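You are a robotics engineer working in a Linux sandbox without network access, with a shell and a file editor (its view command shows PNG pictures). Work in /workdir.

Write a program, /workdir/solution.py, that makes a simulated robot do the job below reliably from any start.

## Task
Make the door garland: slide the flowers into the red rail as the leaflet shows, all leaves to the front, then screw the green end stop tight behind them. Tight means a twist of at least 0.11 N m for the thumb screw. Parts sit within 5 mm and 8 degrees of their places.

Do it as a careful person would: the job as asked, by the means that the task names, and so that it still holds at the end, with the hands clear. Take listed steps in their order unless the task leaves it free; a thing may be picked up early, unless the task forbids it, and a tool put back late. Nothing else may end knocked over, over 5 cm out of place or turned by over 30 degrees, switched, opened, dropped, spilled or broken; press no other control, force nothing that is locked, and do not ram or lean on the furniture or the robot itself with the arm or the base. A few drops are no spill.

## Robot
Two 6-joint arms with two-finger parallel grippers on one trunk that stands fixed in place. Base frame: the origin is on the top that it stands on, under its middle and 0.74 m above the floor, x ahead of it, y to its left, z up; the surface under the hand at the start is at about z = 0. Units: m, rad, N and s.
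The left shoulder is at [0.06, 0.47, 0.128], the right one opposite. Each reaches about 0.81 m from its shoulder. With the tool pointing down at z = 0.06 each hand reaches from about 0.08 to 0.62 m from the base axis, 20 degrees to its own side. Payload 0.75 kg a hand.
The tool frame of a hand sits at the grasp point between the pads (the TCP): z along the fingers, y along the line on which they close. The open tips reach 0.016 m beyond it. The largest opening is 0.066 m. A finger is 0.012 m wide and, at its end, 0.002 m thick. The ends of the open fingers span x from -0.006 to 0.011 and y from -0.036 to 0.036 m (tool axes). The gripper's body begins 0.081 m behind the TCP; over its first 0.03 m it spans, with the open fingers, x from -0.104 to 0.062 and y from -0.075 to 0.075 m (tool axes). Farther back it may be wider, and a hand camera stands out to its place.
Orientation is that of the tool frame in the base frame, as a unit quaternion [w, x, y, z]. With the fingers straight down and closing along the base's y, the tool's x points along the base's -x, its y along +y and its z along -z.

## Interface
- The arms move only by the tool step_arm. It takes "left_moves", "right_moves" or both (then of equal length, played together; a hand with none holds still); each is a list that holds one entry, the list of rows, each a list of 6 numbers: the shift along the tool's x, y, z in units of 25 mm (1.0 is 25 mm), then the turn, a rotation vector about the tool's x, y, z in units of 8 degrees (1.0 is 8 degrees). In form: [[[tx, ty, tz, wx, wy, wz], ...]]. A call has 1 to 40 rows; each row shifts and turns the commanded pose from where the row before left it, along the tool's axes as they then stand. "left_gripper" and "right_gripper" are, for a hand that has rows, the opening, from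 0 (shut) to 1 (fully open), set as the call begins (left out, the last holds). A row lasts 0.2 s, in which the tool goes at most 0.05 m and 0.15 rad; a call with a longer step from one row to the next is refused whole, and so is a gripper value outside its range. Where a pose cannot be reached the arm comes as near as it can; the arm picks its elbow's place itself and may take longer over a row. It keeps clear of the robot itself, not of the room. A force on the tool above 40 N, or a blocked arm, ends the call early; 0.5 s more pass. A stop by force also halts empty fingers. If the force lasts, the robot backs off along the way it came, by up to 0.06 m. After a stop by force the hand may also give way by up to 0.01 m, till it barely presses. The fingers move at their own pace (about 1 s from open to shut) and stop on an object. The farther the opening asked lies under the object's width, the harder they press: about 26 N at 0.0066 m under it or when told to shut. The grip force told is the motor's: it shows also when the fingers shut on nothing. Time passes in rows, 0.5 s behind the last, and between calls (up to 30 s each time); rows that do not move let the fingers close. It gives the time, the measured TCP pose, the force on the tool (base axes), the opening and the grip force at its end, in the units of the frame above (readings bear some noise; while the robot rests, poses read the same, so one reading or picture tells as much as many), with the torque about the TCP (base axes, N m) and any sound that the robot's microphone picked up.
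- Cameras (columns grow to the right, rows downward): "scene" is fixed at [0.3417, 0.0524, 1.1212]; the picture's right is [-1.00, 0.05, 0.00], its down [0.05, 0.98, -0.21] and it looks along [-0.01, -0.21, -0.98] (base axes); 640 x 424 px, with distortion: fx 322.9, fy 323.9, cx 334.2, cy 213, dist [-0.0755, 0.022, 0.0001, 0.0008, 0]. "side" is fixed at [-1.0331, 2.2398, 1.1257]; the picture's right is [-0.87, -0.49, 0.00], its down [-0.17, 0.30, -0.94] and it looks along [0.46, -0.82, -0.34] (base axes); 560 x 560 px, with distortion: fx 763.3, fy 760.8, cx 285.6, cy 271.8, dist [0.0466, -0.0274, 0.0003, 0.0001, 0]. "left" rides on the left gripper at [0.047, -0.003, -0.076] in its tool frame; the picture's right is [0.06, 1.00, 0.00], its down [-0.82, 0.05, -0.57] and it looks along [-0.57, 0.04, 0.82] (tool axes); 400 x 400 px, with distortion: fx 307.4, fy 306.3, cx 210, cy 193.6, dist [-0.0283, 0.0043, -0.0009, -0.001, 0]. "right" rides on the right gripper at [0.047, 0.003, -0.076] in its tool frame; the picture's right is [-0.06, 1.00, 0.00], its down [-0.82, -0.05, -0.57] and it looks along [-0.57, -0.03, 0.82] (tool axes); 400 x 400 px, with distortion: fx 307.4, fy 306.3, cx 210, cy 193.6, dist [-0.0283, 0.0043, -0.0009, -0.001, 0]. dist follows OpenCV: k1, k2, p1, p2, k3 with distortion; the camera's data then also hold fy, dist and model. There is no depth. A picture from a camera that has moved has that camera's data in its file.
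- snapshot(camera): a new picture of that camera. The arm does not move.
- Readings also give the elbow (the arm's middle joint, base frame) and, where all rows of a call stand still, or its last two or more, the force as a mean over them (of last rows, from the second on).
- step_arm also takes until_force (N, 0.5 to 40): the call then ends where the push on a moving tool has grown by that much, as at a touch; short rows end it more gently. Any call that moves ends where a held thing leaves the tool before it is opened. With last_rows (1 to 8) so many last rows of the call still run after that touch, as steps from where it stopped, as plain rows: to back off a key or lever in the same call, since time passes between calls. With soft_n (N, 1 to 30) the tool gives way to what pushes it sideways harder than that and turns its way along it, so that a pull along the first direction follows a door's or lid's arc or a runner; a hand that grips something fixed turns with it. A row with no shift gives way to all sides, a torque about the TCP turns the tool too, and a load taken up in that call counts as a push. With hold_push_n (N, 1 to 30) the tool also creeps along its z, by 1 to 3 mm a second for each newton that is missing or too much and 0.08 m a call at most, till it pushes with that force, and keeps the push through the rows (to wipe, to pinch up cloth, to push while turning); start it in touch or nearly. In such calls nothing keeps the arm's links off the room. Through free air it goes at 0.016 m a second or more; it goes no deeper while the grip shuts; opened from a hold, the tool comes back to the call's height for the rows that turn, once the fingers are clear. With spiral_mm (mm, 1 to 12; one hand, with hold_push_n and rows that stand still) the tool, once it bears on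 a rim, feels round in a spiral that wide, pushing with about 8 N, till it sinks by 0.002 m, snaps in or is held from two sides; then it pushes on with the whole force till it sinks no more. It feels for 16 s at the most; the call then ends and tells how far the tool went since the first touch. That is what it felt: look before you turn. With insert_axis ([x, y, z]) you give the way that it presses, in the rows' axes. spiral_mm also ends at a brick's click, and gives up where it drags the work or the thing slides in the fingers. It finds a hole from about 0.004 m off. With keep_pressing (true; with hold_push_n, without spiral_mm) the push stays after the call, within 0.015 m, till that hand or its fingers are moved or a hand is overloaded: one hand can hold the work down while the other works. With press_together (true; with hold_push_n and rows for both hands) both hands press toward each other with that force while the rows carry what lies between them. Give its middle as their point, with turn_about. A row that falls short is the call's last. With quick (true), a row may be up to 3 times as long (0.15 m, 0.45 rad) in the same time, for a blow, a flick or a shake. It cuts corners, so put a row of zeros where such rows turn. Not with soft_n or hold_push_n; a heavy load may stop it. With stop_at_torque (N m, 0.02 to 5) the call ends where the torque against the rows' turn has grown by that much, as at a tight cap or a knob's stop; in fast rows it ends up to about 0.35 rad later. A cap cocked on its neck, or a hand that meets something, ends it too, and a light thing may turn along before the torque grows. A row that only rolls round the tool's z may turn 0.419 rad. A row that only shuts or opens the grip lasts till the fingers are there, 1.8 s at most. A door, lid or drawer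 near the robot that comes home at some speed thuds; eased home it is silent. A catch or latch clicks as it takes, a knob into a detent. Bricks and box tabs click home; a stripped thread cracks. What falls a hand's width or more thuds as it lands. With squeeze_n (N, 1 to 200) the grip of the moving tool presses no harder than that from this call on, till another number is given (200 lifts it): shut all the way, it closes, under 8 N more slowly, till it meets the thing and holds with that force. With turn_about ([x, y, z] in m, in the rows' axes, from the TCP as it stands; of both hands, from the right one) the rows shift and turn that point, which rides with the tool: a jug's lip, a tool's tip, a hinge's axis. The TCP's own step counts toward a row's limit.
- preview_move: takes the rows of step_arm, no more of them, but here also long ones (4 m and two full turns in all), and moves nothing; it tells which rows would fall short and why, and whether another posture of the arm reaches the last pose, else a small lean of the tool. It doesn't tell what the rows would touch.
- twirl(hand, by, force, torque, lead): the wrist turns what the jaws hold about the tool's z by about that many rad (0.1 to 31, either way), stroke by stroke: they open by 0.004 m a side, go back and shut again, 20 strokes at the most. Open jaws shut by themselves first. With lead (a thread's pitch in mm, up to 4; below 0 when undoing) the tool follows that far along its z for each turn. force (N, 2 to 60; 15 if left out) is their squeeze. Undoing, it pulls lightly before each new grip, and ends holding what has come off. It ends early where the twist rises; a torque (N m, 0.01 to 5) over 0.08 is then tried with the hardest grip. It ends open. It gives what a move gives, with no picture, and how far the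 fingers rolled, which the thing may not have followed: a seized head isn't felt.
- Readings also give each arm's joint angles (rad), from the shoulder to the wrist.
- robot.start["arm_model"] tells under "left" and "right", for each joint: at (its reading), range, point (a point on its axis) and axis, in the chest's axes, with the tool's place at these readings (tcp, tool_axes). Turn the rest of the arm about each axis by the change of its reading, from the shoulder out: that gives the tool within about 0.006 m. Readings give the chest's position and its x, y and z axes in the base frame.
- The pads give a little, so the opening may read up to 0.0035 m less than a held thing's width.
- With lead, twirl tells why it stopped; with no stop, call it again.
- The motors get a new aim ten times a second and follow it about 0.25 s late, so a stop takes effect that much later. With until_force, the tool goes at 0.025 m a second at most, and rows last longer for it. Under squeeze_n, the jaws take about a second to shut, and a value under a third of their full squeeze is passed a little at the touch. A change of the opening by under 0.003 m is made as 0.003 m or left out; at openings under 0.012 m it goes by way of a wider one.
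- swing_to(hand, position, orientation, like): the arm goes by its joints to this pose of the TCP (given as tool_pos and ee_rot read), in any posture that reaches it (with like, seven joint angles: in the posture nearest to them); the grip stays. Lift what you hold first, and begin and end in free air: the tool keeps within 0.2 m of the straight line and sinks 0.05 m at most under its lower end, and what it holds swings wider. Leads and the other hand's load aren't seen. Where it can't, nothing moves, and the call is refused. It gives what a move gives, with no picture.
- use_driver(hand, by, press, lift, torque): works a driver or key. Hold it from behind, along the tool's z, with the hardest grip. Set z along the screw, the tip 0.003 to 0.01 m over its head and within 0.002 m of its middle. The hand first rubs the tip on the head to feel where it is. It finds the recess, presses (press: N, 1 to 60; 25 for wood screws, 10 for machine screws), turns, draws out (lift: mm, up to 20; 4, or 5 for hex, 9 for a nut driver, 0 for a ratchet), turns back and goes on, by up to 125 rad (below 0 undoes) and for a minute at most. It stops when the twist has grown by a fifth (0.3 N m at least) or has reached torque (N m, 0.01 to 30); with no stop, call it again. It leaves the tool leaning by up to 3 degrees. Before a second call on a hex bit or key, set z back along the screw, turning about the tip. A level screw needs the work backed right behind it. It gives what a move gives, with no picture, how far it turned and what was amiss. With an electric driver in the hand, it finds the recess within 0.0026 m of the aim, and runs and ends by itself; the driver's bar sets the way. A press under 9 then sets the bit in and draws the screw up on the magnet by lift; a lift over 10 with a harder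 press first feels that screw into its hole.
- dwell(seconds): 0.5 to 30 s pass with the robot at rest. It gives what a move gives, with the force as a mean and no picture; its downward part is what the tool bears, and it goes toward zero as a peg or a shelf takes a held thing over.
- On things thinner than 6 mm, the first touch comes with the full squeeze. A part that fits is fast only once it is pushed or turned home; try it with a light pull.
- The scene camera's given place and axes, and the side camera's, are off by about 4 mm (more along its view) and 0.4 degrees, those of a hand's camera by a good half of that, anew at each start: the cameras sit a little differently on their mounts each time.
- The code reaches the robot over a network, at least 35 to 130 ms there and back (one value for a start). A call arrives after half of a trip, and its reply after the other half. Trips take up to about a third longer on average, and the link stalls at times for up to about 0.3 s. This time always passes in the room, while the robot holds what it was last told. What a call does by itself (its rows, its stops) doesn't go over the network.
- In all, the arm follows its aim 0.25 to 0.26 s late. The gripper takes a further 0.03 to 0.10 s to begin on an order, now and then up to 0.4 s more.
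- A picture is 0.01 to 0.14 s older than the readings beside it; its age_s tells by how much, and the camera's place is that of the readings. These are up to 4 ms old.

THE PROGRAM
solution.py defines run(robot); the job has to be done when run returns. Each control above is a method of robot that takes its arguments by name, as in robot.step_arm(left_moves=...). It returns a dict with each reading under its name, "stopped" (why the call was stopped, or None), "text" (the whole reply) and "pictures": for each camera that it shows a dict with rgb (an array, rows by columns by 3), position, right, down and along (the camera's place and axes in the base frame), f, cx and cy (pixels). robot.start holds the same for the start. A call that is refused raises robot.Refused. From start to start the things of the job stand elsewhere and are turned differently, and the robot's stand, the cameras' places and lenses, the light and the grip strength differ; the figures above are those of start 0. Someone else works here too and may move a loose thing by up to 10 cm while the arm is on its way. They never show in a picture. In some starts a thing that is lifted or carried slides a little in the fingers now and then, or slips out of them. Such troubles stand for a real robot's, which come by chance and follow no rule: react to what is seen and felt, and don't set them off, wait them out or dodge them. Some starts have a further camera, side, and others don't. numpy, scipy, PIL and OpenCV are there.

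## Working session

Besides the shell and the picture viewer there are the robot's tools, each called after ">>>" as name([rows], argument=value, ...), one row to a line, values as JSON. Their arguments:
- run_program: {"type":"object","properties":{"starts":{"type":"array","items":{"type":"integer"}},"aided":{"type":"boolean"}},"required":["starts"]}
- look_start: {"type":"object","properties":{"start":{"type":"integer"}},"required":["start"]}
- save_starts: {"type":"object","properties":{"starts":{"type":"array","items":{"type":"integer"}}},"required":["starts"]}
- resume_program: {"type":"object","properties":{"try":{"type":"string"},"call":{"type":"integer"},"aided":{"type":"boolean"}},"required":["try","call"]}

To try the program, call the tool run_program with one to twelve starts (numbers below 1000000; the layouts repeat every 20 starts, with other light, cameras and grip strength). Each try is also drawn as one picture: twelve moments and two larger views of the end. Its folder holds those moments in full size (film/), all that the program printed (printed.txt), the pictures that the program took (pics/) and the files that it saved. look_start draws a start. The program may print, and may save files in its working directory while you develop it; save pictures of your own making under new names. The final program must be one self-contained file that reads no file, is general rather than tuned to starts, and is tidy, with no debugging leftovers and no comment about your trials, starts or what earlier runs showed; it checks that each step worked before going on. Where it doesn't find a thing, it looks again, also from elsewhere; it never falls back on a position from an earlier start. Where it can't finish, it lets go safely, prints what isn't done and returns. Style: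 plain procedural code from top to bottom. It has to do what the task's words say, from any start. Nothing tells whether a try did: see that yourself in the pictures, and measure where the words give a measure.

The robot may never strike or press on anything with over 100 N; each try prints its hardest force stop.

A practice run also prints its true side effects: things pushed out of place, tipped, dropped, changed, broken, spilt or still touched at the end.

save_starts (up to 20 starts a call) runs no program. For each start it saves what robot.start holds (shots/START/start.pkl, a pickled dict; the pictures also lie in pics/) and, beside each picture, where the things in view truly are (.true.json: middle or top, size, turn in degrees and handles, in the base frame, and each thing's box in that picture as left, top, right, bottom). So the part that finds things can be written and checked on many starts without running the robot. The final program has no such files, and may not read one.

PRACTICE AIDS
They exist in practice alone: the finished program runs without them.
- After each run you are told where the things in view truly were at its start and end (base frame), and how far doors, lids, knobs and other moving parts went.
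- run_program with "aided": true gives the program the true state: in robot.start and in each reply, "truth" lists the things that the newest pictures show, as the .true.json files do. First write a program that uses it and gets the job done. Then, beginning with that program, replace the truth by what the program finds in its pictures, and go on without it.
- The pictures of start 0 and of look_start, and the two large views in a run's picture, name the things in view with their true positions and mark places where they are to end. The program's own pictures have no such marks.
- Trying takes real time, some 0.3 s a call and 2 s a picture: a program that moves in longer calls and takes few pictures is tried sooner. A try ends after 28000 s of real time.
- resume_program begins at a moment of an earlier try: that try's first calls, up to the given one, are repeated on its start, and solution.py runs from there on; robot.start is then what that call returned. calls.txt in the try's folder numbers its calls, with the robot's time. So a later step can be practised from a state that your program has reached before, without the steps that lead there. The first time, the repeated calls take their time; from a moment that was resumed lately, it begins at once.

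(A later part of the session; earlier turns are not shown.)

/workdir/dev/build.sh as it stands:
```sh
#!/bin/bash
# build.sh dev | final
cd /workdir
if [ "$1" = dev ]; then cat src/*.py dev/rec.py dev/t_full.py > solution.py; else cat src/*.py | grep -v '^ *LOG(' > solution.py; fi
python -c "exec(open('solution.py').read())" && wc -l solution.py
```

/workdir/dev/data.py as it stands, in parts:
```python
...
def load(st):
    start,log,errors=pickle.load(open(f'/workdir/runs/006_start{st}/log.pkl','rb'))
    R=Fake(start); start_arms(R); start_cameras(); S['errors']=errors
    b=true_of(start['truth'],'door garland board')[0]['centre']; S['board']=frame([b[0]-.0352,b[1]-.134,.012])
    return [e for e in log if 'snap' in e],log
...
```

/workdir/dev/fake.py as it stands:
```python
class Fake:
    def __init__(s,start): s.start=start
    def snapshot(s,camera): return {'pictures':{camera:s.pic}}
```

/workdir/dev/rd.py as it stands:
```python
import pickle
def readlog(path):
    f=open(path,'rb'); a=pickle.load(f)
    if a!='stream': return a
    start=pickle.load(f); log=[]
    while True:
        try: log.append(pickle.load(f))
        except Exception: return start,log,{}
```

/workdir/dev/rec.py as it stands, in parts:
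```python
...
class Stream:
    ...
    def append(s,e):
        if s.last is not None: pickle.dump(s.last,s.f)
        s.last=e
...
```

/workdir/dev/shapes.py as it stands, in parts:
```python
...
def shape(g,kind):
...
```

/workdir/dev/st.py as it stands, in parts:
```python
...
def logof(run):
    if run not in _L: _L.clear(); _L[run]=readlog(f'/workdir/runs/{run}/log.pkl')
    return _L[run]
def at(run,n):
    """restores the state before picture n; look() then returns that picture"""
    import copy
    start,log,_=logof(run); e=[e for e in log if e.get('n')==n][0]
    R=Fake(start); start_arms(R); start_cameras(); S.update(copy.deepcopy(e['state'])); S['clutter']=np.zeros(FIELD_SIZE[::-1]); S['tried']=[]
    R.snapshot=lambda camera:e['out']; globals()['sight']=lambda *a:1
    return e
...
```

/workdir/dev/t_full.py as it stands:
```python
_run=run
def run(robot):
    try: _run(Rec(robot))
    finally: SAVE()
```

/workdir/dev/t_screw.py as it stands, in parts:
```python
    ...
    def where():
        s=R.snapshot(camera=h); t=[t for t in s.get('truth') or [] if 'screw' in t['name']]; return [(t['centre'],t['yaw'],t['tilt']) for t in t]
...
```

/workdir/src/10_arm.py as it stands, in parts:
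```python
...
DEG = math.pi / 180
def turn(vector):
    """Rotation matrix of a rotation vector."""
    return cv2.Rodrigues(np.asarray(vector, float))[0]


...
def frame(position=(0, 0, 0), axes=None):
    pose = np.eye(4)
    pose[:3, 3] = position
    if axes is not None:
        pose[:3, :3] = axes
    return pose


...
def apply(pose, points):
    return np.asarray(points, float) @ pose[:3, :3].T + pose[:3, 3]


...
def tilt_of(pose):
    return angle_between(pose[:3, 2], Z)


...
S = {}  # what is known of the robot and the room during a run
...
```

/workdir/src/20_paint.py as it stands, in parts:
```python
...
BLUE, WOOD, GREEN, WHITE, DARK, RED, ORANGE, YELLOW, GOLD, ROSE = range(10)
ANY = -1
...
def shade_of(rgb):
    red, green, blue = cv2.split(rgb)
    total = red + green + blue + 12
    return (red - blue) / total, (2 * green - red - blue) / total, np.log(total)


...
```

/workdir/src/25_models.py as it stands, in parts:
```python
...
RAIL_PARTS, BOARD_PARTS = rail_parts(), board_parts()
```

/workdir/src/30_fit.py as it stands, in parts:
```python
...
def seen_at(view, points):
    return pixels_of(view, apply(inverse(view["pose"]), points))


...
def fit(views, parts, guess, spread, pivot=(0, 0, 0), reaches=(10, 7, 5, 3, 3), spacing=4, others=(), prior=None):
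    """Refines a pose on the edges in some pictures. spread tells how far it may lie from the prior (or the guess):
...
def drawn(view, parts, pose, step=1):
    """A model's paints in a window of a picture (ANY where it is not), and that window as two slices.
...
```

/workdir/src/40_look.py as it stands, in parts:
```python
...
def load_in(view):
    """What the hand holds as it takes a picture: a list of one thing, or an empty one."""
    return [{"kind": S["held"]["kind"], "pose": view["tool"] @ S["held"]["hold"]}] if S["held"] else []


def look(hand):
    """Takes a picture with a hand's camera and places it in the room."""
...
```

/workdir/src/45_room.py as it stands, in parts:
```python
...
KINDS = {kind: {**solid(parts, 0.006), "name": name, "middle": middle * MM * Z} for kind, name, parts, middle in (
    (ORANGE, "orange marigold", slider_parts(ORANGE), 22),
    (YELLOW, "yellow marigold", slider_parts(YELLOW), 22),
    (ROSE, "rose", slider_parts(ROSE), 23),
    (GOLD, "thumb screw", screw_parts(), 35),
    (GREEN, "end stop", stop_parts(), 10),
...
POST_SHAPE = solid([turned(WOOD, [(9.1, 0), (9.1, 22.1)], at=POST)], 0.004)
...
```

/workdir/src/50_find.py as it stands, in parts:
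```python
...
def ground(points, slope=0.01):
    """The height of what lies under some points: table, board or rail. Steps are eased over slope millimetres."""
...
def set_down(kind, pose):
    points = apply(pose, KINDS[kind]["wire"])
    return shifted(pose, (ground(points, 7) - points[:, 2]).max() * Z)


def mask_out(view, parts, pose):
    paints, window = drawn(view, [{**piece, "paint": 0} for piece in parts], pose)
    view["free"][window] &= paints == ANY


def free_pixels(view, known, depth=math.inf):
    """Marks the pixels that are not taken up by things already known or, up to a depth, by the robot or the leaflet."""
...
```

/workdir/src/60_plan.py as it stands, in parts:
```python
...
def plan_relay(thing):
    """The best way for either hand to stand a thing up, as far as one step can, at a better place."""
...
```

```bash
cd /workdir && head -5 dev/geo.py | cut -c1-200; cat > dev/p7.py <<'E'
import pickle,sys,glob,copy
src=sys.argv[1]
for f in sorted(glob.glob(src+'/[0-9]*.py')): exec(open(f).read())
def LOG(*a,**k): pass
W=pickle.load(open('/workdir/dev/worlds.pkl','rb'))
st=39
for tilt,way in ((180,0),(170,0),(160,0),(150,0),(136,0),(165,90),(160,180),(100,90),(100,180),(20,0)):
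    out=[]
    for yaw in (0,90,200,290):
        S.update(copy.deepcopy(W[st])); S.update(rail=S['board'],stale=False,tried=[])
        t=min([t for t in S['loose'] if t['kind']==YELLOW],key=lambda t:t['pose'][0,3])
        if not out and tilt==180: print('true tilt',tilt_of(t['pose'])/DEG,t['pose'][2,:3].round(2))
        m=apply(t['pose'],KINDS[YELLOW]['middle'])
        ax=turn(yaw*DEG*Z)@turn(-tilt*DEG*(turn(way*DEG*Z)@Y))
        t['pose']=set_down(YELLOW,frame(m-ax@KINDS[YELLOW]['middle'],ax))
        p=plan_relay(t)
        if not p: out.append('none'); continue
        g=p['goal']; mm=apply(g,KINDS[YELLOW]['middle'])
        out.append(f"{p['hand'][0]} w{p['grasp']['width']*1e3:.0f} b{p['grasp']['pitch']/DEG:.0f} ->t{tilt_of(g)/DEG:.0f} leaf{-g[2,0]:+.1f} h{(mm[2]-ground(mm[None])[0])*1e3:.0f}")
    print(tilt,way,' | '.join(out),flush=True)
E
(python dev/p7.py bak/019 > /tmp/a.txt 2>&1 &) ; python dev/p7.py src > /tmp/b.txt 2>&1; sleep 5; cat /tmp/a.txt; echo; cat /tmp/b.txt
```

```text
import pickle,sys,json,os
import glob
for f in sorted(glob.glob('/workdir/src/*.py')): exec(compile(open(f).read(),f,'exec'))
def box(paint,x,y,z,traced=True): return prism(paint,oblong(x,y),*z,traced)
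np.set_printoptions(precision=3,suppress=True,linewidth=170)
true tilt 163.22289483117248 [ 0.29 -0.02 -0.96]
180 0 r w20 b-140 ->t90 leaf-0.0 h19 | r w20 b-135 ->t85 leaf-0.0 h21 | r w20 b125 ->t87 leaf-0.0 h20 | r w20 b-135 ->t85 leaf+0.0 h21
170 0 r w31 b115 ->t77 leaf-1.0 h84 | r w38 b-130 ->t80 leaf-1.0 h84 | r w38 b115 ->t77 leaf-1.0 h84 | r w38 b130 ->t92 leaf-1.0 h83
160 0 r w31 b-115 ->t65 leaf-0.9 h80 | r w31 b110 ->t72 leaf-1.0 h83 | r w31 b115 ->t77 leaf-1.0 h84 | r w31 b-125 ->t75 leaf-0.9 h81
150 0 r w31 b-100 ->t50 leaf-0.8 h71 | r w31 b100 ->t62 leaf-0.9 h79 | r w31 b95 ->t57 leaf-0.8 h76 | r w31 b-110 ->t60 leaf-0.8 h75
136 0 r w31 b-80 ->t30 leaf-0.5 h52 | r w31 b80 ->t42 leaf-0.7 h64 | r w31 b80 ->t42 leaf-0.7 h64 | r w31 b-95 ->t45 leaf-0.7 h65
165 90 r w20 b110 ->t72 leaf-0.0 h25 | r w20 b110 ->t72 leaf-0.0 h25 | r w20 b120 ->t82 leaf-0.0 h22 | r w20 b-120 ->t70 leaf-0.0 h25
160 180 r w38 b-120 ->t70 leaf+0.9 h18 | r w31 b-125 ->t75 leaf+1.0 h18 | r w31 b-120 ->t70 leaf+0.9 h18 | r w38 b-120 ->t70 leaf+0.9 h18
100 90 r w31 b50 ->t12 leaf-0.0 h25 | r w31 b55 ->t17 leaf-0.0 h27 | r w31 b60 ->t22 leaf-0.0 h28 | r w31 b-60 ->t0 leaf+0.0 h22
100 180 r w31 b55 ->t17 leaf+0.3 h24 | r w31 b-65 ->t15 leaf+0.3 h24 | r w31 b-60 ->t0 leaf+0.0 h22 | r w31 b55 ->t17 leaf+0.3 h24
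20 0 r w31 b10 ->t0 leaf-0.0 h22 | r w31 b10 ->t0 leaf-0.0 h22 | r w31 b10 ->t0 leaf-0.0 h22 | r w31 b10 ->t0 leaf-0.0 h22

true tilt 163.22289483117248 [ 0.29 -0.02 -0.96]
180 0 r w20 b-140 ->t90 leaf-0.0 h19 | r w20 b-135 ->t85 leaf-0.0 h21 | r w20 b125 ->t87 leaf-0.0 h20 | r w20 b-135 ->t85 leaf+0.0 h21
170 0 r w20 b-140 ->t90 leaf-0.0 h19 | r w20 b125 ->t87 leaf-0.0 h20 | r w20 b125 ->t87 leaf-0.0 h20 | r w20 b125 ->t87 leaf+0.0 h20
160 0 r w20 b-140 ->t90 leaf-0.0 h19 | r w20 b130 ->t92 leaf+0.0 h18 | r w20 b135 ->t97 leaf-0.0 h18 | r w20 b-140 ->t90 leaf+0.0 h19
150 0 r w31 b-100 ->t50 leaf-0.8 h71 | r w31 b105 ->t67 leaf-0.7 h59 | r w31 b95 ->t57 leaf-0.8 h76 | r w31 b110 ->t72 leaf-0.7 h59
136 0 r w31 b-80 ->t30 leaf-0.5 h52 | r w31 b80 ->t42 leaf-0.7 h64 | r w38 b-80 ->t30 leaf-0.5 h52 | r w31 b-95 ->t45 leaf-0.7 h65
165 90 r w20 b110 ->t72 leaf-0.0 h25 | r w20 b110 ->t72 leaf-0.0 h25 | r w20 b120 ->t82 leaf-0.0 h22 | r w20 b-120 ->t70 leaf-0.0 h25
160 180 r w38 b-120 ->t70 leaf+0.9 h18 | r w31 b-125 ->t75 leaf+1.0 h18 | r w31 b-120 ->t70 leaf+0.9 h18 | r w38 b-120 ->t70 leaf+0.9 h18
100 90 r w31 b50 ->t12 leaf-0.0 h25 | r w31 b55 ->t17 leaf-0.0 h27 | r w31 b60 ->t22 leaf-0.0 h28 | r w31 b-60 ->t0 leaf+0.0 h22
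100 180 r w31 b55 ->t17 leaf+0.3 h24 | r w31 b-65 ->t15 leaf+0.3 h24 | r w31 b-60 ->t0 leaf+0.0 h22 | r w31 b55 ->t17 leaf+0.3 h24
20 0 r w31 b10 ->t0 leaf-0.0 h22 | r w31 b10 ->t0 leaf-0.0 h22 | r w31 b10 ->t0 leaf-0.0 h22 | r w31 b10 ->t0 leaf-0.0 h22
```

```bash
cd /workdir && dev/build.sh dev
```

```text
2009 solution.py
```

>>> run_program(starts=[250019,79,99,119,81,101], aided=true)

```text
start 250019: the program ran to its end; ended at 1664 s after 823 calls; force stops 0; side effects: none; picture: runs/021_start250019/film.png
truly, at the start (base frame, m): marigold slider middle [0.52, -0.326, 0.017], turned 6.0 degrees; jasmine slider middle [0.524, 0.229, 0.016], turned -37.0 degrees; marigold slider middle [0.395, 0.03, 0.029], turned 171.0 degrees; jasmine slider middle [0.409, -0.178, 0.028], turned 139.0 degrees; rose slider middle [0.378, 0.278, 0.029], turned -83.0 degrees; jasmine slider middle [0.376, -0.257, 0.028], turned 92.0 degrees; marigold slider middle [0.174, -0.125, 0.01], turned -16.0 degrees; jasmine slider middle [0.502, 0.291, 0.016], turned 131.0 degrees; marigold slider middle [0.425, -0.061, 0.029], turned -93.0 degrees; end stop middle [0.263, -0.298, 0.02], turned -82.0 degrees; thumb screw middle [0.333, -0.308, 0.04], turned 90.0 degrees; garland rail middle [0.324, 0.012, 0.019], turned -90.0 degrees; door garland board middle [0.353, -0.028, 0.017], turned -90.0 degrees; door garland leaflet middle [0.609, -0.022, 0.133], turned -89.0 degrees; silk kerchief middle [0.362, 0.459, 0.026], its own corners [[0.254, 0.44, 0.064], [0.275, 0.555, 0.0], [0.502, 0.421, 0.001], [0.413, 0.335, 0.036]], 27% lying open
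truly, at the end (base frame, m): marigold slider middle [0.52, -0.326, 0.017], turned 6.0 degrees; jasmine slider middle [0.319, -0.005, 0.034], turned 90.0 degrees; marigold slider middle [0.286, 0.108, 0.035], turned -90.0 degrees; jasmine slider middle [0.319, 0.07, 0.034], turned -90.0 degrees; rose slider middle [0.286, 0.032, 0.035], turned -89.0 degrees; jasmine slider middle [0.319, 0.146, 0.034], turned -90.0 degrees; marigold slider middle [0.163, -0.133, 0.014], turned 35.0 degrees; jasmine slider middle [0.502, 0.291, 0.016], turned 131.0 degrees; marigold slider middle [0.286, 0.183, 0.035], turned -90.0 degrees; end stop middle [0.263, -0.297, 0.02], turned -82.0 degrees; thumb screw middle [0.333, -0.307, 0.04], turned 90.0 degrees; silk kerchief middle [0.362, 0.459, 0.026], its own corners [[0.254, 0.44, 0.064], [0.275, 0.555, 0.0], [0.502, 0.421, 0.001], [0.413, 0.335, 0.036]], 27% lying open; red tape gun middle [0.361, 0.663, 0.029], turned 2.0 degrees; garland rail middle [0.325, 0.013, 0.019], turned -90.0 degrees; door garland board middle [0.353, -0.027, 0.017], turned -90.0 degrees
Looking again, since the yellow marigold is not where it was
Looking again, since no yellow marigold was found
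Looking again, since no yellow marigold was found
Looking again, since no yellow marigold was found
Looking again, since no yellow marigold was found
Looking again, since no yellow marigold was found
Looking again, since no yellow marigold was found
Looking again, since no yellow marigold was found
Looking again, since no yellow marigold was found
Looking again, since no yellow marigold was found
Looking again, since no yellow marigold was found
Looking again, since no yellow marigold was found
Looking again, since no yellow marigold was found
Looking again, since no yellow marigold was found
Looking again, since the yellow marigold is not where it was
Not done: yellow marigold, jasmine, orange marigold, end stop, thumb screw

start 79: the program ran to its end; ended at 1506 s after 827 calls; force stops 0; side effects: none; picture: runs/021_start79/film.png
truly, at the start (base frame, m): marigold slider middle [0.52, -0.326, 0.017], turned 6.0 degrees; jasmine slider middle [0.524, 0.229, 0.016], turned -37.0 degrees; marigold slider middle [0.395, 0.03, 0.029], turned 171.0 degrees; jasmine slider middle [0.409, -0.178, 0.028], turned 139.0 degrees; rose slider middle [0.378, 0.278, 0.029], turned -83.0 degrees; jasmine slider middle [0.376, -0.257, 0.028], turned 92.0 degrees; marigold slider middle [0.174, -0.125, 0.01], turned -16.0 degrees; jasmine slider middle [0.502, 0.291, 0.016], turned 131.0 degrees; marigold slider middle [0.425, -0.061, 0.029], turned -93.0 degrees; end stop middle [0.263, -0.298, 0.02], turned -82.0 degrees; thumb screw middle [0.333, -0.308, 0.04], turned 90.0 degrees; garland rail middle [0.324, 0.012, 0.019], turned -90.0 degrees; door garland board middle [0.353, -0.028, 0.017], turned -90.0 degrees; door garland leaflet middle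 [0.609, -0.022, 0.133], turned -89.0 degrees; silk kerchief middle [0.362, 0.459, 0.026], its own corners [[0.254, 0.44, 0.064], [0.275, 0.555, 0.0], [0.502, 0.421, 0.001], [0.413, 0.335, 0.036]], 27% lying open
truly, at the end (base frame, m): marigold slider middle [0.285, -0.116, 0.035], turned -91.0 degrees; jasmine slider middle [0.318, -0.003, 0.034], turned 90.0 degrees; marigold slider middle [0.286, 0.11, 0.035], turned -90.0 degrees; jasmine slider middle [0.319, 0.072, 0.034], turned 90.0 degrees; rose slider middle [0.285, 0.034, 0.035], turned -90.0 degrees; jasmine slider middle [0.319, 0.147, 0.034], turned -90.0 degrees; marigold slider middle [0.285, -0.041, 0.035], turned -91.0 degrees; jasmine slider middle [0.318, -0.079, 0.034], turned 90.0 degrees; marigold slider middle [0.287, 0.185, 0.035], turned -90.0 degrees; end stop middle [0.318, -0.159, 0.025], turned -90.0 degrees; thumb screw middle [0.318, -0.159, 0.039], turned 63.0 degrees; silk kerchief middle [0.362, 0.459, 0.026], its own corners [[0.254, 0.44, 0.064], [0.275, 0.555, 0.0], [0.502, 0.421, 0.001], [0.413, 0.335, 0.036]], 27% lying open; red tape gun middle [0.361, 0.663, 0.029], turned 2.0 degrees; garland rail middle [0.325, 0.015, 0.019], turned -90.0 degrees; door garland board middle [0.353, -0.025, 0.017], turned -90.0 degrees
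The garland is made and its screw is tight.

start 99: the program ran to its end; ended at 1485 s after 793 calls; force stops 0; side effects: none; picture: runs/021_start99/film.png
truly, at the start (base frame, m): marigold slider middle [0.52, -0.326, 0.017], turned 6.0 degrees; jasmine slider middle [0.524, 0.229, 0.016], turned -37.0 degrees; marigold slider middle [0.395, 0.03, 0.029], turned 171.0 degrees; jasmine slider middle [0.409, -0.178, 0.028], turned 139.0 degrees; rose slider middle [0.378, 0.278, 0.029], turned -83.0 degrees; jasmine slider middle [0.376, -0.257, 0.028], turned 92.0 degrees; marigold slider middle [0.174, -0.125, 0.01], turned -16.0 degrees; jasmine slider middle [0.502, 0.291, 0.016], turned 131.0 degrees; marigold slider middle [0.425, -0.061, 0.029], turned -93.0 degrees; end stop middle [0.263, -0.298, 0.02], turned -82.0 degrees; thumb screw middle [0.333, -0.308, 0.04], turned 90.0 degrees; garland rail middle [0.324, 0.012, 0.019], turned -90.0 degrees; door garland board middle [0.353, -0.028, 0.017], turned -90.0 degrees; door garland leaflet middle [0.609, -0.022, 0.133], turned -89.0 degrees; silk kerchief middle [0.362, 0.459, 0.026], its own corners [[0.254, 0.44, 0.064], [0.275, 0.555, 0.0], [0.502, 0.421, 0.001], [0.413, 0.335, 0.036]], 27% lying open
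truly, at the end (base frame, m): marigold slider middle [0.287, -0.119, 0.035], turned -90.0 degrees; jasmine slider middle [0.319, -0.006, 0.034], turned 90.0 degrees; marigold slider middle [0.287, 0.107, 0.035], turned -90.0 degrees; jasmine slider middle [0.32, 0.07, 0.034], turned 90.0 degrees; rose slider middle [0.287, 0.031, 0.035], turned -89.0 degrees; jasmine slider middle [0.319, 0.145, 0.034], turned 90.0 degrees; marigold slider middle [0.152, -0.114, 0.014], turned 39.0 degrees; jasmine slider middle [0.32, -0.081, 0.034], turned 90.0 degrees; marigold slider middle [0.287, 0.182, 0.035], turned -90.0 degrees; end stop middle [0.319, -0.162, 0.025], turned -90.0 degrees; thumb screw middle [0.319, -0.162, 0.039], turned 73.0 degrees; silk kerchief middle [0.362, 0.459, 0.026], its own corners [[0.254, 0.44, 0.064], [0.275, 0.555, 0.0], [0.502, 0.421, 0.001], [0.413, 0.335, 0.036]], 27% lying open; garland rail middle [0.326, 0.013, 0.019], turned -90.0 degrees; door garland board middle [0.354, -0.027, 0.017], turned -90.0 degrees
Looking again, since the yellow marigold is not where it was
Looking again, since the yellow marigold is not where it was
Looking again, since no yellow marigold was found
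Looking again, since the yellow marigold is not where it was
The garland is made and its screw is tight.

start 119: the program ran to its end; ended at 1538 s after 809 calls; force stops 0; side effects: none; picture: runs/021_start119/film.png
truly, at the start (base frame, m): marigold slider middle [0.52, -0.326, 0.017], turned 6.0 degrees; jasmine slider middle [0.524, 0.229, 0.016], turned -37.0 degrees; marigold slider middle [0.395, 0.03, 0.029], turned 171.0 degrees; jasmine slider middle [0.409, -0.178, 0.028], turned 139.0 degrees; rose slider middle [0.378, 0.278, 0.029], turned -83.0 degrees; jasmine slider middle [0.376, -0.257, 0.028], turned 92.0 degrees; marigold slider middle [0.174, -0.125, 0.01], turned -16.0 degrees; jasmine slider middle [0.502, 0.291, 0.016], turned 131.0 degrees; marigold slider middle [0.425, -0.061, 0.029], turned -93.0 degrees; end stop middle [0.263, -0.298, 0.02], turned -82.0 degrees; thumb screw middle [0.333, -0.308, 0.04], turned 90.0 degrees; garland rail middle [0.324, 0.012, 0.019], turned -90.0 degrees; door garland board middle [0.353, -0.028, 0.017], turned -90.0 degrees; door garland leaflet middle [0.609, -0.022, 0.133], turned -89.0 degrees
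truly, at the end (base frame, m): marigold slider middle [0.285, -0.118, 0.035], turned -90.0 degrees; jasmine slider middle [0.317, -0.005, 0.034], turned -90.0 degrees; marigold slider middle [0.285, 0.108, 0.035], turned -90.0 degrees; jasmine slider middle [0.317, 0.07, 0.034], turned 90.0 degrees; rose slider middle [0.285, 0.033, 0.035], turned -90.0 degrees; jasmine slider middle [0.318, 0.145, 0.034], turned -90.0 degrees; marigold slider middle [0.285, -0.043, 0.035], turned -90.0 degrees; jasmine slider middle [0.317, -0.08, 0.034], turned 90.0 degrees; marigold slider middle [0.285, 0.183, 0.035], turned -90.0 degrees; end stop middle [0.318, -0.161, 0.025], turned -91.0 degrees; thumb screw middle [0.318, -0.161, 0.039], turned 63.0 degrees; silk kerchief middle [0.362, 0.459, 0.026], its own corners [[0.254, 0.44, 0.064], [0.275, 0.555, 0.0], [0.502, 0.421, 0.001], [0.413, 0.335, 0.036]], 27% lying open; red tape gun middle [0.361, 0.663, 0.029], turned 2.0 degrees; garland rail middle [0.324, 0.013, 0.019], turned -90.0 degrees; door garland board middle [0.353, -0.027, 0.017], turned -90.0 degrees
Looking again, since the yellow marigold is not where it was
The garland is made and its screw is tight.

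start 81: the program ran to its end; ended at 1411 s after 797 calls; force stops 0; side effects: none; picture: runs/021_start81/film.png
truly, at the start (base frame, m): marigold slider middle [0.326, -0.414, 0.01], turned 87.0 degrees; jasmine slider middle [0.383, 0.246, 0.028], turned -42.0 degrees; marigold slider middle [0.422, 0.042, 0.029], turned -90.0 degrees; jasmine slider middle [0.448, -0.394, 0.016], turned 162.0 degrees; rose slider middle [0.542, 0.244, 0.017], turned 132.0 degrees; jasmine slider middle [0.507, -0.3, 0.016], turned 51.0 degrees; marigold slider middle [0.268, -0.096, 0.029], turned -179.0 degrees; jasmine slider middle [0.387, 0.117, 0.028], turned 63.0 degrees; marigold slider middle [0.442, -0.216, 0.029], turned 6.0 degrees; end stop middle [0.263, -0.298, 0.02], turned -82.0 degrees; thumb screw middle [0.333, -0.308, 0.04], turned 90.0 degrees; garland rail middle [0.324, 0.012, 0.019], turned -90.0 degrees; door garland board middle [0.353, -0.028, 0.017], turned -90.0 degrees; door garland leaflet middle [0.598, -0.028, 0.133], turned -90.0 degrees
truly, at the end (base frame, m): marigold slider middle [0.286, -0.118, 0.035], turned -90.0 degrees; jasmine slider middle [0.319, -0.08, 0.034], turned 90.0 degrees; marigold slider middle [0.286, -0.042, 0.035], turned -90.0 degrees; jasmine slider middle [0.319, 0.146, 0.034], turned 90.0 degrees; rose slider middle [0.286, 0.033, 0.035], turned -90.0 degrees; jasmine slider middle [0.318, 0.07, 0.034], turned -90.0 degrees; marigold slider middle [0.285, 0.108, 0.035], turned -90.0 degrees; jasmine slider middle [0.319, -0.005, 0.034], turned 90.0 degrees; marigold slider middle [0.285, 0.183, 0.035], turned -90.0 degrees; end stop middle [0.319, -0.16, 0.025], turned -90.0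 degrees; thumb screw middle [0.319, -0.161, 0.039], turned 83.0 degrees; silk kerchief middle [0.362, 0.459, 0.026], its own corners [[0.254, 0.44, 0.064], [0.275, 0.555, 0.0], [0.502, 0.421, 0.001], [0.413, 0.335, 0.036]], 27% lying open; red tape gun middle [0.361, 0.663, 0.029], turned 2.0 degrees; garland rail middle [0.325, 0.013, 0.019], turned -90.0 degrees; door garland board middle [0.353, -0.027, 0.017], turned -90.0 degrees
The garland is made and its screw is tight.

start 101: the program ran to its end; ended at 1269 s after 746 calls; force stops 0; side effects: none; picture: runs/021_start101/film.png
truly, at the start (base frame, m): marigold slider middle [0.326, -0.414, 0.01], turned 87.0 degrees; jasmine slider middle [0.383, 0.246, 0.028], turned -42.0 degrees; marigold slider middle [0.422, 0.042, 0.029], turned -90.0 degrees; jasmine slider middle [0.448, -0.394, 0.016], turned 162.0 degrees; rose slider middle [0.542, 0.244, 0.017], turned 132.0 degrees; jasmine slider middle [0.507, -0.3, 0.016], turned 51.0 degrees; marigold slider middle [0.268, -0.096, 0.029], turned -179.0 degrees; jasmine slider middle [0.387, 0.117, 0.028], turned 63.0 degrees; marigold slider middle [0.442, -0.216, 0.029], turned 6.0 degrees; end stop middle [0.263, -0.298, 0.02], turned -82.0 degrees; thumb screw middle [0.333, -0.308, 0.04], turned 90.0 degrees; garland rail middle [0.324, 0.012, 0.019], turned -90.0 degrees; door garland board middle [0.353, -0.028, 0.017], turned -90.0 degrees; door garland leaflet middle [0.598, -0.028, 0.133], turned -90.0 degrees
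truly, at the end (base frame, m): marigold slider middle [0.285, -0.118, 0.035], turned -90.0 degrees; jasmine slider middle [0.318, -0.08, 0.034], turned -90.0 degrees; marigold slider middle [0.285, -0.043, 0.035], turned -90.0 degrees; jasmine slider middle [0.318, 0.145, 0.034], turned 90.0 degrees; rose slider middle [0.285, 0.033, 0.035], turned -90.0 degrees; jasmine slider middle [0.318, 0.07, 0.034], turned -90.0 degrees; marigold slider middle [0.285, 0.108, 0.035], turned -90.0 degrees; jasmine slider middle [0.317, -0.005, 0.034], turned 90.0 degrees; marigold slider middle [0.286, 0.183, 0.035], turned -90.0 degrees; end stop middle [0.317, -0.162, 0.025], turned 90.0 degrees; thumb screw middle [0.318, -0.161, 0.039], turned 68.0 degrees; silk kerchief middle [0.362, 0.459, 0.026], its own corners [[0.254, 0.44, 0.064], [0.275, 0.555, 0.0], [0.502, 0.421, 0.001], [0.413, 0.335, 0.036]], 27% lying open; red tape gun middle [0.361, 0.663, 0.029], turned 2.0 degrees; garland rail middle [0.324, 0.013, 0.019], turned -90.0 degrees; door garland board middle [0.353, -0.027, 0.017], turned -90.0 degrees
The garland is made and its screw is tight.
```

```bash
cd /workdir; python dev/sm.py 021 | sed 's/no yellow marigold was found/noY/g; s/the yellow marigold is not where it was/Ynot/g' | cut -c1-620; python dev/lv.py 021_start99 text 400 640 | grep -v "step \|settle\|snap\|board" | cut -c1-170
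```

```text
021_start101 746 31:rY> 56:rO 101:RAIL0.44[0,0,0] 102:rW 144:rY 188:rWb15 239:lRb20> 257:load0.97[4,0,0,0,0,-1] 266:rR 314:rWb-30> 337:rW 384:rYb25 431:lW> 458:rW 506:rOt136b85> 515:rOt137b-95> 528:load0.33[0,1,0,0,0,0] 542:rO 580:RAIL0.38[0,0,0] 581:rG 609:rSb-30 stop0.87y-0 631:touch[-1.2,-0.1,-3.9]
021_start119 809 31:rO 78:RAIL0.36[0,0,0] 79:rW 126:rY 172:rW 222:lR> 244:rR 293:lWb25> 316:rW 361:rYt163b130> 370:load0.48[-2,2,2,-2,6,-2] 378:rYt95b50> 387:rYt96b-65> 396:rYt96b50> 405:rYt96b-65> 414:rYt96b80> 422:!!Ynot 453:rYt88b-65> 462:rYt97b-95> 476:load0.47[0,0,0,-1,0,0] 490:rY 536:lW> 562:rW 608:rOb20 642:RAIL0.33[0,0,0] 643:rG 664:rSb-30 stop0.89y-1 685:touch[0.4,0.6,-2.1] stop0.89y-2 692:touch[-1.0,-0.7,-3.8]
021_start250019 823 31:rO 72:rW 116:rYb-5 125:load0.41[-7,0,0,1,-2,-3] 127:load0.49[0,0,0,0,-1,0] 143:rYt13 189:rW 230:lR> 252:rR 301:lWb20> 327:rW 374:rYt163b130> 387:load0.55[0,0,1,-2,-4,-1] 395:rYt96b50> 403:!!Ynot 434:!!noY 463:!!noY 492:!!noY 521:!!noY 550:!!noY 579:!!noY 608:!!noY 637:!!noY 666:!!noY 695:!!noY 724:!!noY 753:!!noY 782:!!noY 811:rYt97b-70> 819:!!Ynot
021_start79 827 31:rO 76:RAIL0.45[0,0,0] 77:rW 124:rY 171:rW 214:lR> 238:rR 287:lWb25> 315:rW 367:rYt163b135> 381:load0.68[-2,0,8,0,-7,1] 395:rYt97b50> 404:rYt96b-65> 413:rYt96b50> 422:rYt96b-65> 431:rYt96b80> 440:rYt96b-90> 453:load0.50[-6,0,6,-1,-6,-2] 469:rY 482:load0.97[0,0,3,1,2,6] 505:RAIL0.49[0,0,0] 516:lW> 546:rW 598:rOb20 636:RAIL0.31[0,0,0] 637:rG 661:rSb-30 stop0.89y-1 688:touch[0.7,0.2,-4.7] 700:RAIL0.38[0,0,0]
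021_start81 797 31:rY> 56:rO 105:RAIL0.47[0,0,0] 106:board3.2 108:board2 far=0.003 108:rW 156:board3.3 158:board2 far=0.003 158:rY 186:board3.1 188:board2 far=0.001 211:board3.2 213:board2 far=0.003 213:rWb10 236:board3.1 238:board2 far=0.002 260:board3.0 262:board2 far=0.001 262:lRb25> 289:rR 314:board3.1 316:board2 far=0.003 336:board3.0 338:board2 far=0.001 338:rWb-30> 361:board3.1 363:board2 far=0.001 363:rW 390:board3.1 392:board2 far=0.001 413:board3.1 415:board2 far=0.001 415:rYb25 444:board3.1 446:board2 far=0.001 468:board3.1 470:board2 far=0.002 470:lW> 497:rW 526:board3.0 528:board2 far=0.001 549:board
021_start99 793 31:rO 80:rW 120:rail q0.47 f0.37 g217 121:rY 174:rW 223:rail q0.51 f0.41 g366 224:lR> 242:rR 289:lWb20> 312:rW 358:rYt163b135> 368:load0.63[-4,0,9,0,-6,1] 382:!!Ynot 413:rYt95b50> 421:!!Ynot 452:!!noY 481:rYt97b-65> 489:!!Ynot 521:lW> 548:rW 601:rOb15 639:RAIL0.43[0,0,0] 640:rG 667:rSb-30 stop0.85y-1 686:touch[-2.0,-2.1,-5.1]
   # inrail {'q': -0.9398, 'gain': -15928.7427, 'found': 0.0305, 'at': [0.0, 0.1222, 0.006], 'end': 0.117}
   # standing {'gain': 1589.3491, 'area': 2125.0834}
   # take {'hand': 'right', 'kind': 7, 'at': [0.134, -0.145, 0.02], 'tilt': 95, 'b': 50, 'w': 0.031, 'to': [0.125, -0.165, 0.004]}
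   # SETBACK {'why': 'the yellow marigold is not where it was'}
   # inrail {'q': -0.9524, 'gain': -15198.3123, 'found': 0.031, 'at': [-0.0, 0.0365, 0.006], 'end': 0.117}
   # standing {'gain': 1816.7032, 'area': 2427.3665}
   # SETBACK {'why': 'no yellow marigold was found'}
   # inrail {'q': -0.939, 'gain': -17854.2694, 'found': 0.0369, 'at': [0.0, 0.1216, 0.006], 'end': 0.117}
   # standing {'gain': 1918.9638, 'area': 2336.3809}
   # take {'hand': 'right', 'kind': 7, 'at': [0.134, -0.148, 0.023], 'tilt': 97, 'b': -65, 'w': 0.031, 'to': [0.124, -0.149, 0.005]}
   # SETBACK {'why': 'the yellow marigold is not where it was'}
   # inrail {'q': -0.9678, 'gain': -14818.7047, 'found': 0.0246, 'at': [-0.0, 0.1014, 0.006], 'end': 0.117}
   # standing {'gain': 1538.7785, 'area': 2034.0415}
   # take {'hand': 'left', 'kind': 3, 'at': [0.503, 0.289, 0.0], 'tilt': 0, 'b': 0, 'w': 0.0285, 'to': [0.16, 0.015, 0.0]}
   # load {'q': 0.8375, 'change': [0.5, -0.2, 0.1, 0.1, -0.1, 1.2]}
   # take {'hand': 'right', 'kind': 3, 'at': [0.159, 0.015, 0.0], 'tilt': 0, 'b': 0, 'w': 0.0285, 'to': [0.317, -0.162, 0.018]}
   # load {'q': 0.7692, 'change': [1.2, 0.2, -0.8, -1.0, 1.9, 4.5]}
   # rail {'found': 0.8326, 'at': [0.0003, -0.0, -0.0, -0.0001, 0.0, 0.0014]}
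   # load {'q': 0.8052, 'change': [0.0, -0.1, -0.4, 0.3, 0.0, 0.9]}
   # rail {'found': 0.7826, 'at': [0.0006, -0.0, -0.0001, -0.0, 0.0, 0.0012]}
   # rail {'found': 0.8095, 'at': [0.0004, 0.0006, 0.0, -0.0, 0.0, 0.001]}
   # rail {'found': 0.614, 'at': [0.0001, 0.0003, 0.0, -0.0, -0.0, 0.0001]}
   # inrail {'q': 0.7882, 'gain': 616.3081, 'found': 0.6782, 'at': [-0.0, 0.039, 0.006], 'end': 0.079}
   # rail {'found': 0.6257, 'at': [0.0002, 0.0, -0.0001, -0.0, 0.0, -0.0]}
   # inrail {'q': 0.8155, 'gain': 611.5524, 'found': 0.6667, 'at': [0.0002, 0.0797, 0.006], 'end': 0.079}
   # take {'hand': 'right', 'kind': 6, 'at': [0.516, -0.297, -0.0], 'tilt': 0, 'b': 15, 'w': 0.031, 'to': [0.317, -0.162, 0.018]}
   # load {'q': 0.9565, 'change': [-0.4, 0.2, 0.4, 0.5, 1.3, 0.4]}
   # rail {'found': 0.7572, 'at': [0.0002, -0.0003, -0.0001, -0.0001, 0.0, 0.0021]}
   # load {'q': 0.9424, 'change': [0.1, 0.1, -0.3, 0.5, -0.1, 0.1]}
   # rail {'found': 0.672, 'at': [0.0005, 0.0003, -0.0001, -0.0001, 0.0, 0.0019]}
   # rail {'found': 0.7295, 'at': [0.0002, 0.0005, 0.0, -0.0, -0.0, 0.0011]}
   # rail {'found': 0.4258, 'at': [0.0001, -0.0, 0.0, 0.0, 0.0, 0.0002]}
   # inrail {'q': 0.9312, 'gain': 2115.4097, 'found': 0.6831, 'at': [0.0002, 0.0432, 0.0061], 'end': 0.041}
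   # take {'hand': 'right', 'kind': 2, 'at': [0.262, -0.299, 0.012], 'tilt': 0, 'b': 0, 'w': 0.0198, 'to': [0.317, -0.164, 0.018]}
```

```bash
cd /workdir && cat dev/st.py | head -30; cat dev/r1.py; python dev/lv.py 021_start250019 pics 394 397 399 401 403 813 815 817 && cp v/m.png v/m1.png; python dev/lv.py 021_start119 pics 377 380 382 384 386 389 && python -c "
import cv2,numpy as np
a=cv2.imread('v/m1.png');b=cv2.imread('v/m.png');w=max(a.shape[1],b.shape[1])
p=lambda x:np.pad(x,((0,0),(0,w-x.shape[1]),(0,0)))
cv2.imwrite('v/m.png',cv2.resize(np.vstack([p(a),p(b)]),None,fx=.8,fy=.8,interpolation=cv2.INTER_AREA))"
```

```text
exec(open('/workdir/dev/rd.py').read())
exec(open('/workdir/dev/geo.py').read()); exec(open('/workdir/dev/fake.py').read())
_L={}
def bright(rgb,g=.7): return (255*(np.clip(rgb,0,255)/255.)**g).astype(np.uint8)[:,:,::-1].copy()
COL=np.array([(255,80,0),(90,140,190),(0,170,0),(255,255,255),(60,60,60),(200,0,255),(0,120,255),(0,200,160),(0,255,255),(0,0,255)],np.uint8)
def logof(run):
    if run not in _L: _L.clear(); _L[run]=readlog(f'/workdir/runs/{run}/log.pkl')
    return _L[run]
def at(run,n):
    """restores the state before picture n; look() then returns that picture"""
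    import copy
    start,log,_=logof(run); e=[e for e in log if e.get('n')==n][0]
    R=Fake(start); start_arms(R); start_cameras(); S.update(copy.deepcopy(e['state'])); S['clutter']=np.zeros(FIELD_SIZE[::-1]); S['tried']=[]
    R.snapshot=lambda camera:e['out']; globals()['sight']=lambda *a:1
    return e
def truth_near(e,name,p):
    T=[t for t in e['out'].get('truth') or [] if name in t['name']]
    return min(T,key=lambda t:np.linalg.norm(np.subtract(t['centre'],p))) if T else None
def zoom(v,im,p,mm=45,size=240,scale=1):
    px=seen_at(v,np.array(p))*scale; r=int(307/np.linalg.norm(p-v['pose'][:3,3])*mm/1000*scale)
    return cv2.resize(cv2.getRectSubPix(im,(2*r,2*r),tuple(px)),(size,size),interpolation=cv2.INTER_AREA)
def pair(v,kind,pose,mm=45,size=240):
    p=apply(pose,KINDS[kind]['middle'])
    return [zoom(v,draw(v,[(KINDS[kind]['parts'],pose)]),p,mm,size,2),zoom(v,COL[v['paints'].argmax(0)],p,mm,size)]
# replays recognise on hover pictures: r1.py run kind n n ...
exec(open('/workdir/dev/st.py').read())
def LOG(*a,**k): pass
run=sys.argv[1]; kind=int(sys.argv[2]); ims=[]
for n in map(int,sys.argv[3:]):
    e=at(run,n); v=look(e['kw']['camera']); aim=apply(v['tool'],[0,0,.05])
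    t=min((t for t in S['loose'] if t['kind']==kind),key=lambda t:math.dist(t['pose'][:3,3],aim)); o=others_than(t); free_pixels(v,o)
    pose,found=sharpen([v],kind,t['pose'],placed_models(o)); q,g=match([v],KINDS[kind]['parts'],pose,9); ch=step_between(t['pose'],pose,KINDS[kind]['middle'])
    print(n,'q',round(q,2),'found',round(found,2),'gain',round(g),np.round(ch*[1e3,1e3,1e3,57,57,57],1))
    ims+=pair(v,kind,pose,32,260)
cv2.imwrite('/workdir/v/m.png',np.hstack(ims))
[394, 397, 399, 401, 403, 813, 815, 817]
[377, 380, 382, 384, 386, 389]
```

View /workdir/v/m.png

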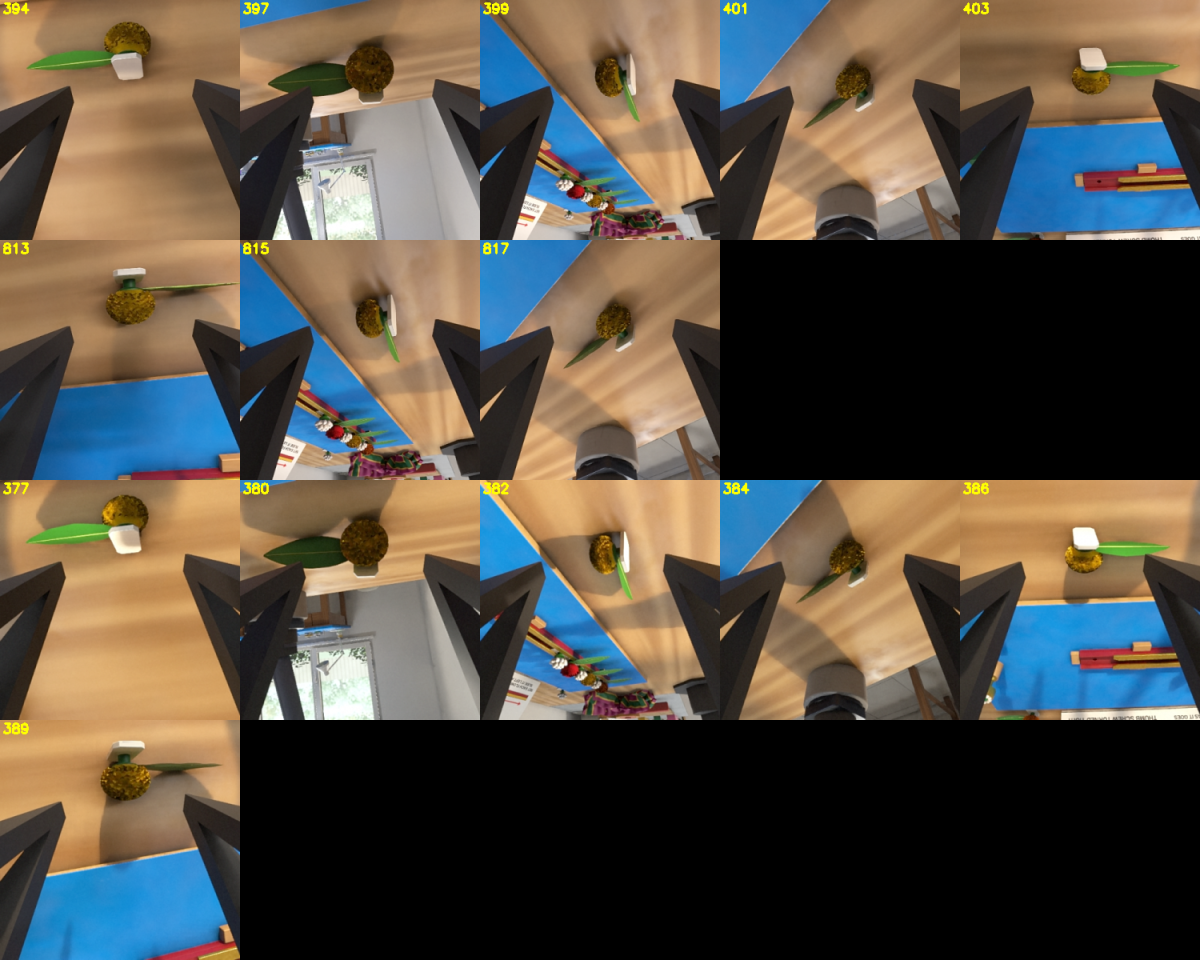

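```bash
cd /workdir && python dev/r1.py 021_start250019 7 397 401 813 && cp v/m.png v/m1.png && python dev/r1.py 021_start119 7 380 384 389 && python -c "
import cv2,numpy as np
cv2.imwrite('v/m.png',np.vstack([cv2.imread('v/m1.png'),cv2.imread('v/m.png')]))"
```

```text
397 q -0.0 found 0.74 gain -5 [-1.3  0.1 -0.4  0.3  1.1  0.1]
401 q -0.03 found 0.4 gain -45 [-0.6  0.2 -0.2 -0.1  0.4  0.1]
813 q 0.37 found 0.58 gain 480 [ 0.4  0.1  0.3 -1.7  0.2  0.9]
380 q -0.03 found 0.67 gain -83 [-0.1 -0.3 -2.  -0.8  2.8  0.2]
384 q -0.05 found 0.33 gain -68 [ 0.8 -0.3 -0.7  0.5  2.5 -1.1]
389 q 0.11 found 0.44 gain 171 [ 0.   0.4 -0.2 -1.2 -0.5  1.2]
```

View /workdir/v/m.png

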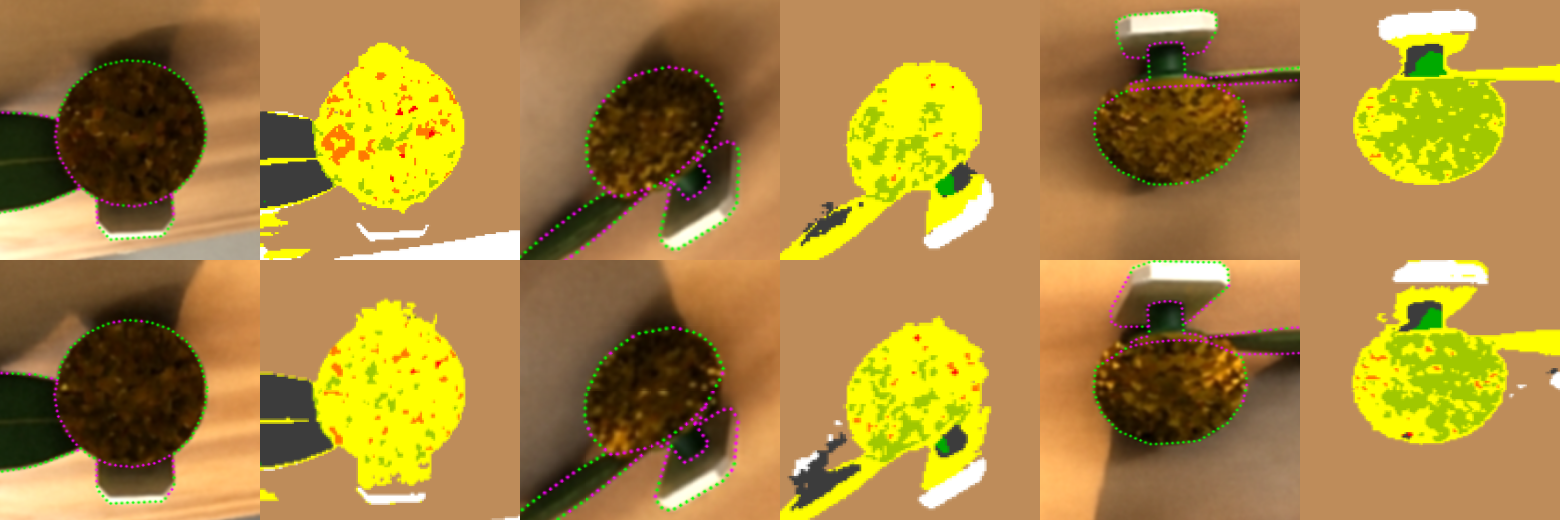

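```bash
cd /workdir; nproc; mkdir -p /tmp/px; cat > dev/c1.py <<'E'
# labelled pixels from a recorded run
exec(open('/workdir/dev/st.py').read())
def LOG(*a,**k): pass
run=sys.argv[1]; start,log,_=logof(run); out=[]; rng=np.random.default_rng(0)
for e in log:
    if e['call']!='snapshot' or e['kw']['camera']=='scene' or 'state' not in e or not e['state'].get('loose') and not e['state'].get('held'): continue
    at(run,e['n']); v=look(e['kw']['camera']); sh=np.stack(shade_of(v['rgb']),-1)
    things=S['loose']+S['fixed']+load_in(v)
    for t in things:
        mid=apply(t['pose'],KINDS[t['kind']]['middle'])
        if np.linalg.norm(mid-v['pose'][:3,3])>.3: continue
        free_pixels(v,[o for o in things if o is not t])
        p,w=drawn(v,KINDS[t['kind']]['parts'],t['pose']); m=(p!=ANY)&v['free'][w]
        if m.sum()<600: continue
        pose,found,_=fit([v],KINDS[t['kind']]['parts'],t['pose'],[.002,.002,.002,.05,.05,.05],KINDS[t['kind']]['middle'],(5,3,3),3)
        p,w=drawn(v,KINDS[t['kind']]['parts'],pose); m=(p!=ANY)&v['free'][w]
        if m.sum()<600 or found<.25 or (v['paints'].argmax(0)[w][m]<=WOOD).mean()>.35: continue
        tip=tilt_of(pose)>40*DEG
        for paint in np.unique(p[m]):
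            mm=cv2.erode(((p==paint)&m).astype(np.uint8),np.ones((7,7)))>0
            px=sh[w][mm]
            if len(px)>20: px=px[rng.integers(len(px),size=min(120,len(px)//4))]; out.append(np.c_[px,np.tile([paint,tip,e['n'],t['kind']],(len(px),1))])
        # ground round the thing
        free_pixels(v,things); mask_out(v,RAIL_PARTS+BOARD_PARTS[2:]+POST_SHAPE['parts'],S['board'])
        fr=cv2.erode(v['free'].astype(np.uint8),np.ones((13,13)))>0
        P=mid+np.c_[rng.normal(size=(150,2))*.03,np.zeros(150)]; P[:,2]=ground(P); ok=(ground(P+.006*(X+Y))==P[:,2])&(ground(P-.006*(X+Y))==P[:,2])&(P[:,2]<.0125)&(P[:,1]<.31)&(P[:,0]<.5)
        q=np.round(seen_at(v,P)).astype(int); ok&=((q>0)&(q<399)).all(1); q,P=q[ok],P[ok]; ok=fr[q[:,1],q[:,0]]; q,P=q[ok],P[ok]
        if len(q): out.append(np.c_[sh[q[:,1],q[:,0]],np.where(P[:,2]>0,BLUE,WOOD),np.tile([tip,e['n'],-1],(len(q),1))])
np.save(f'/tmp/px/{run}.npy',np.vstack(out).astype(np.float32))
E
time (ls runs | grep '^018\|^021' | OMP_NUM_THREADS=1 xargs -P 4 -n1 python dev/c1.py) 2>&1 | tail -5; ls /tmp/px | wc -l
```

```text
2
18
real	2m24.799s
user	4m18.277s
sys	0m6.620s
```

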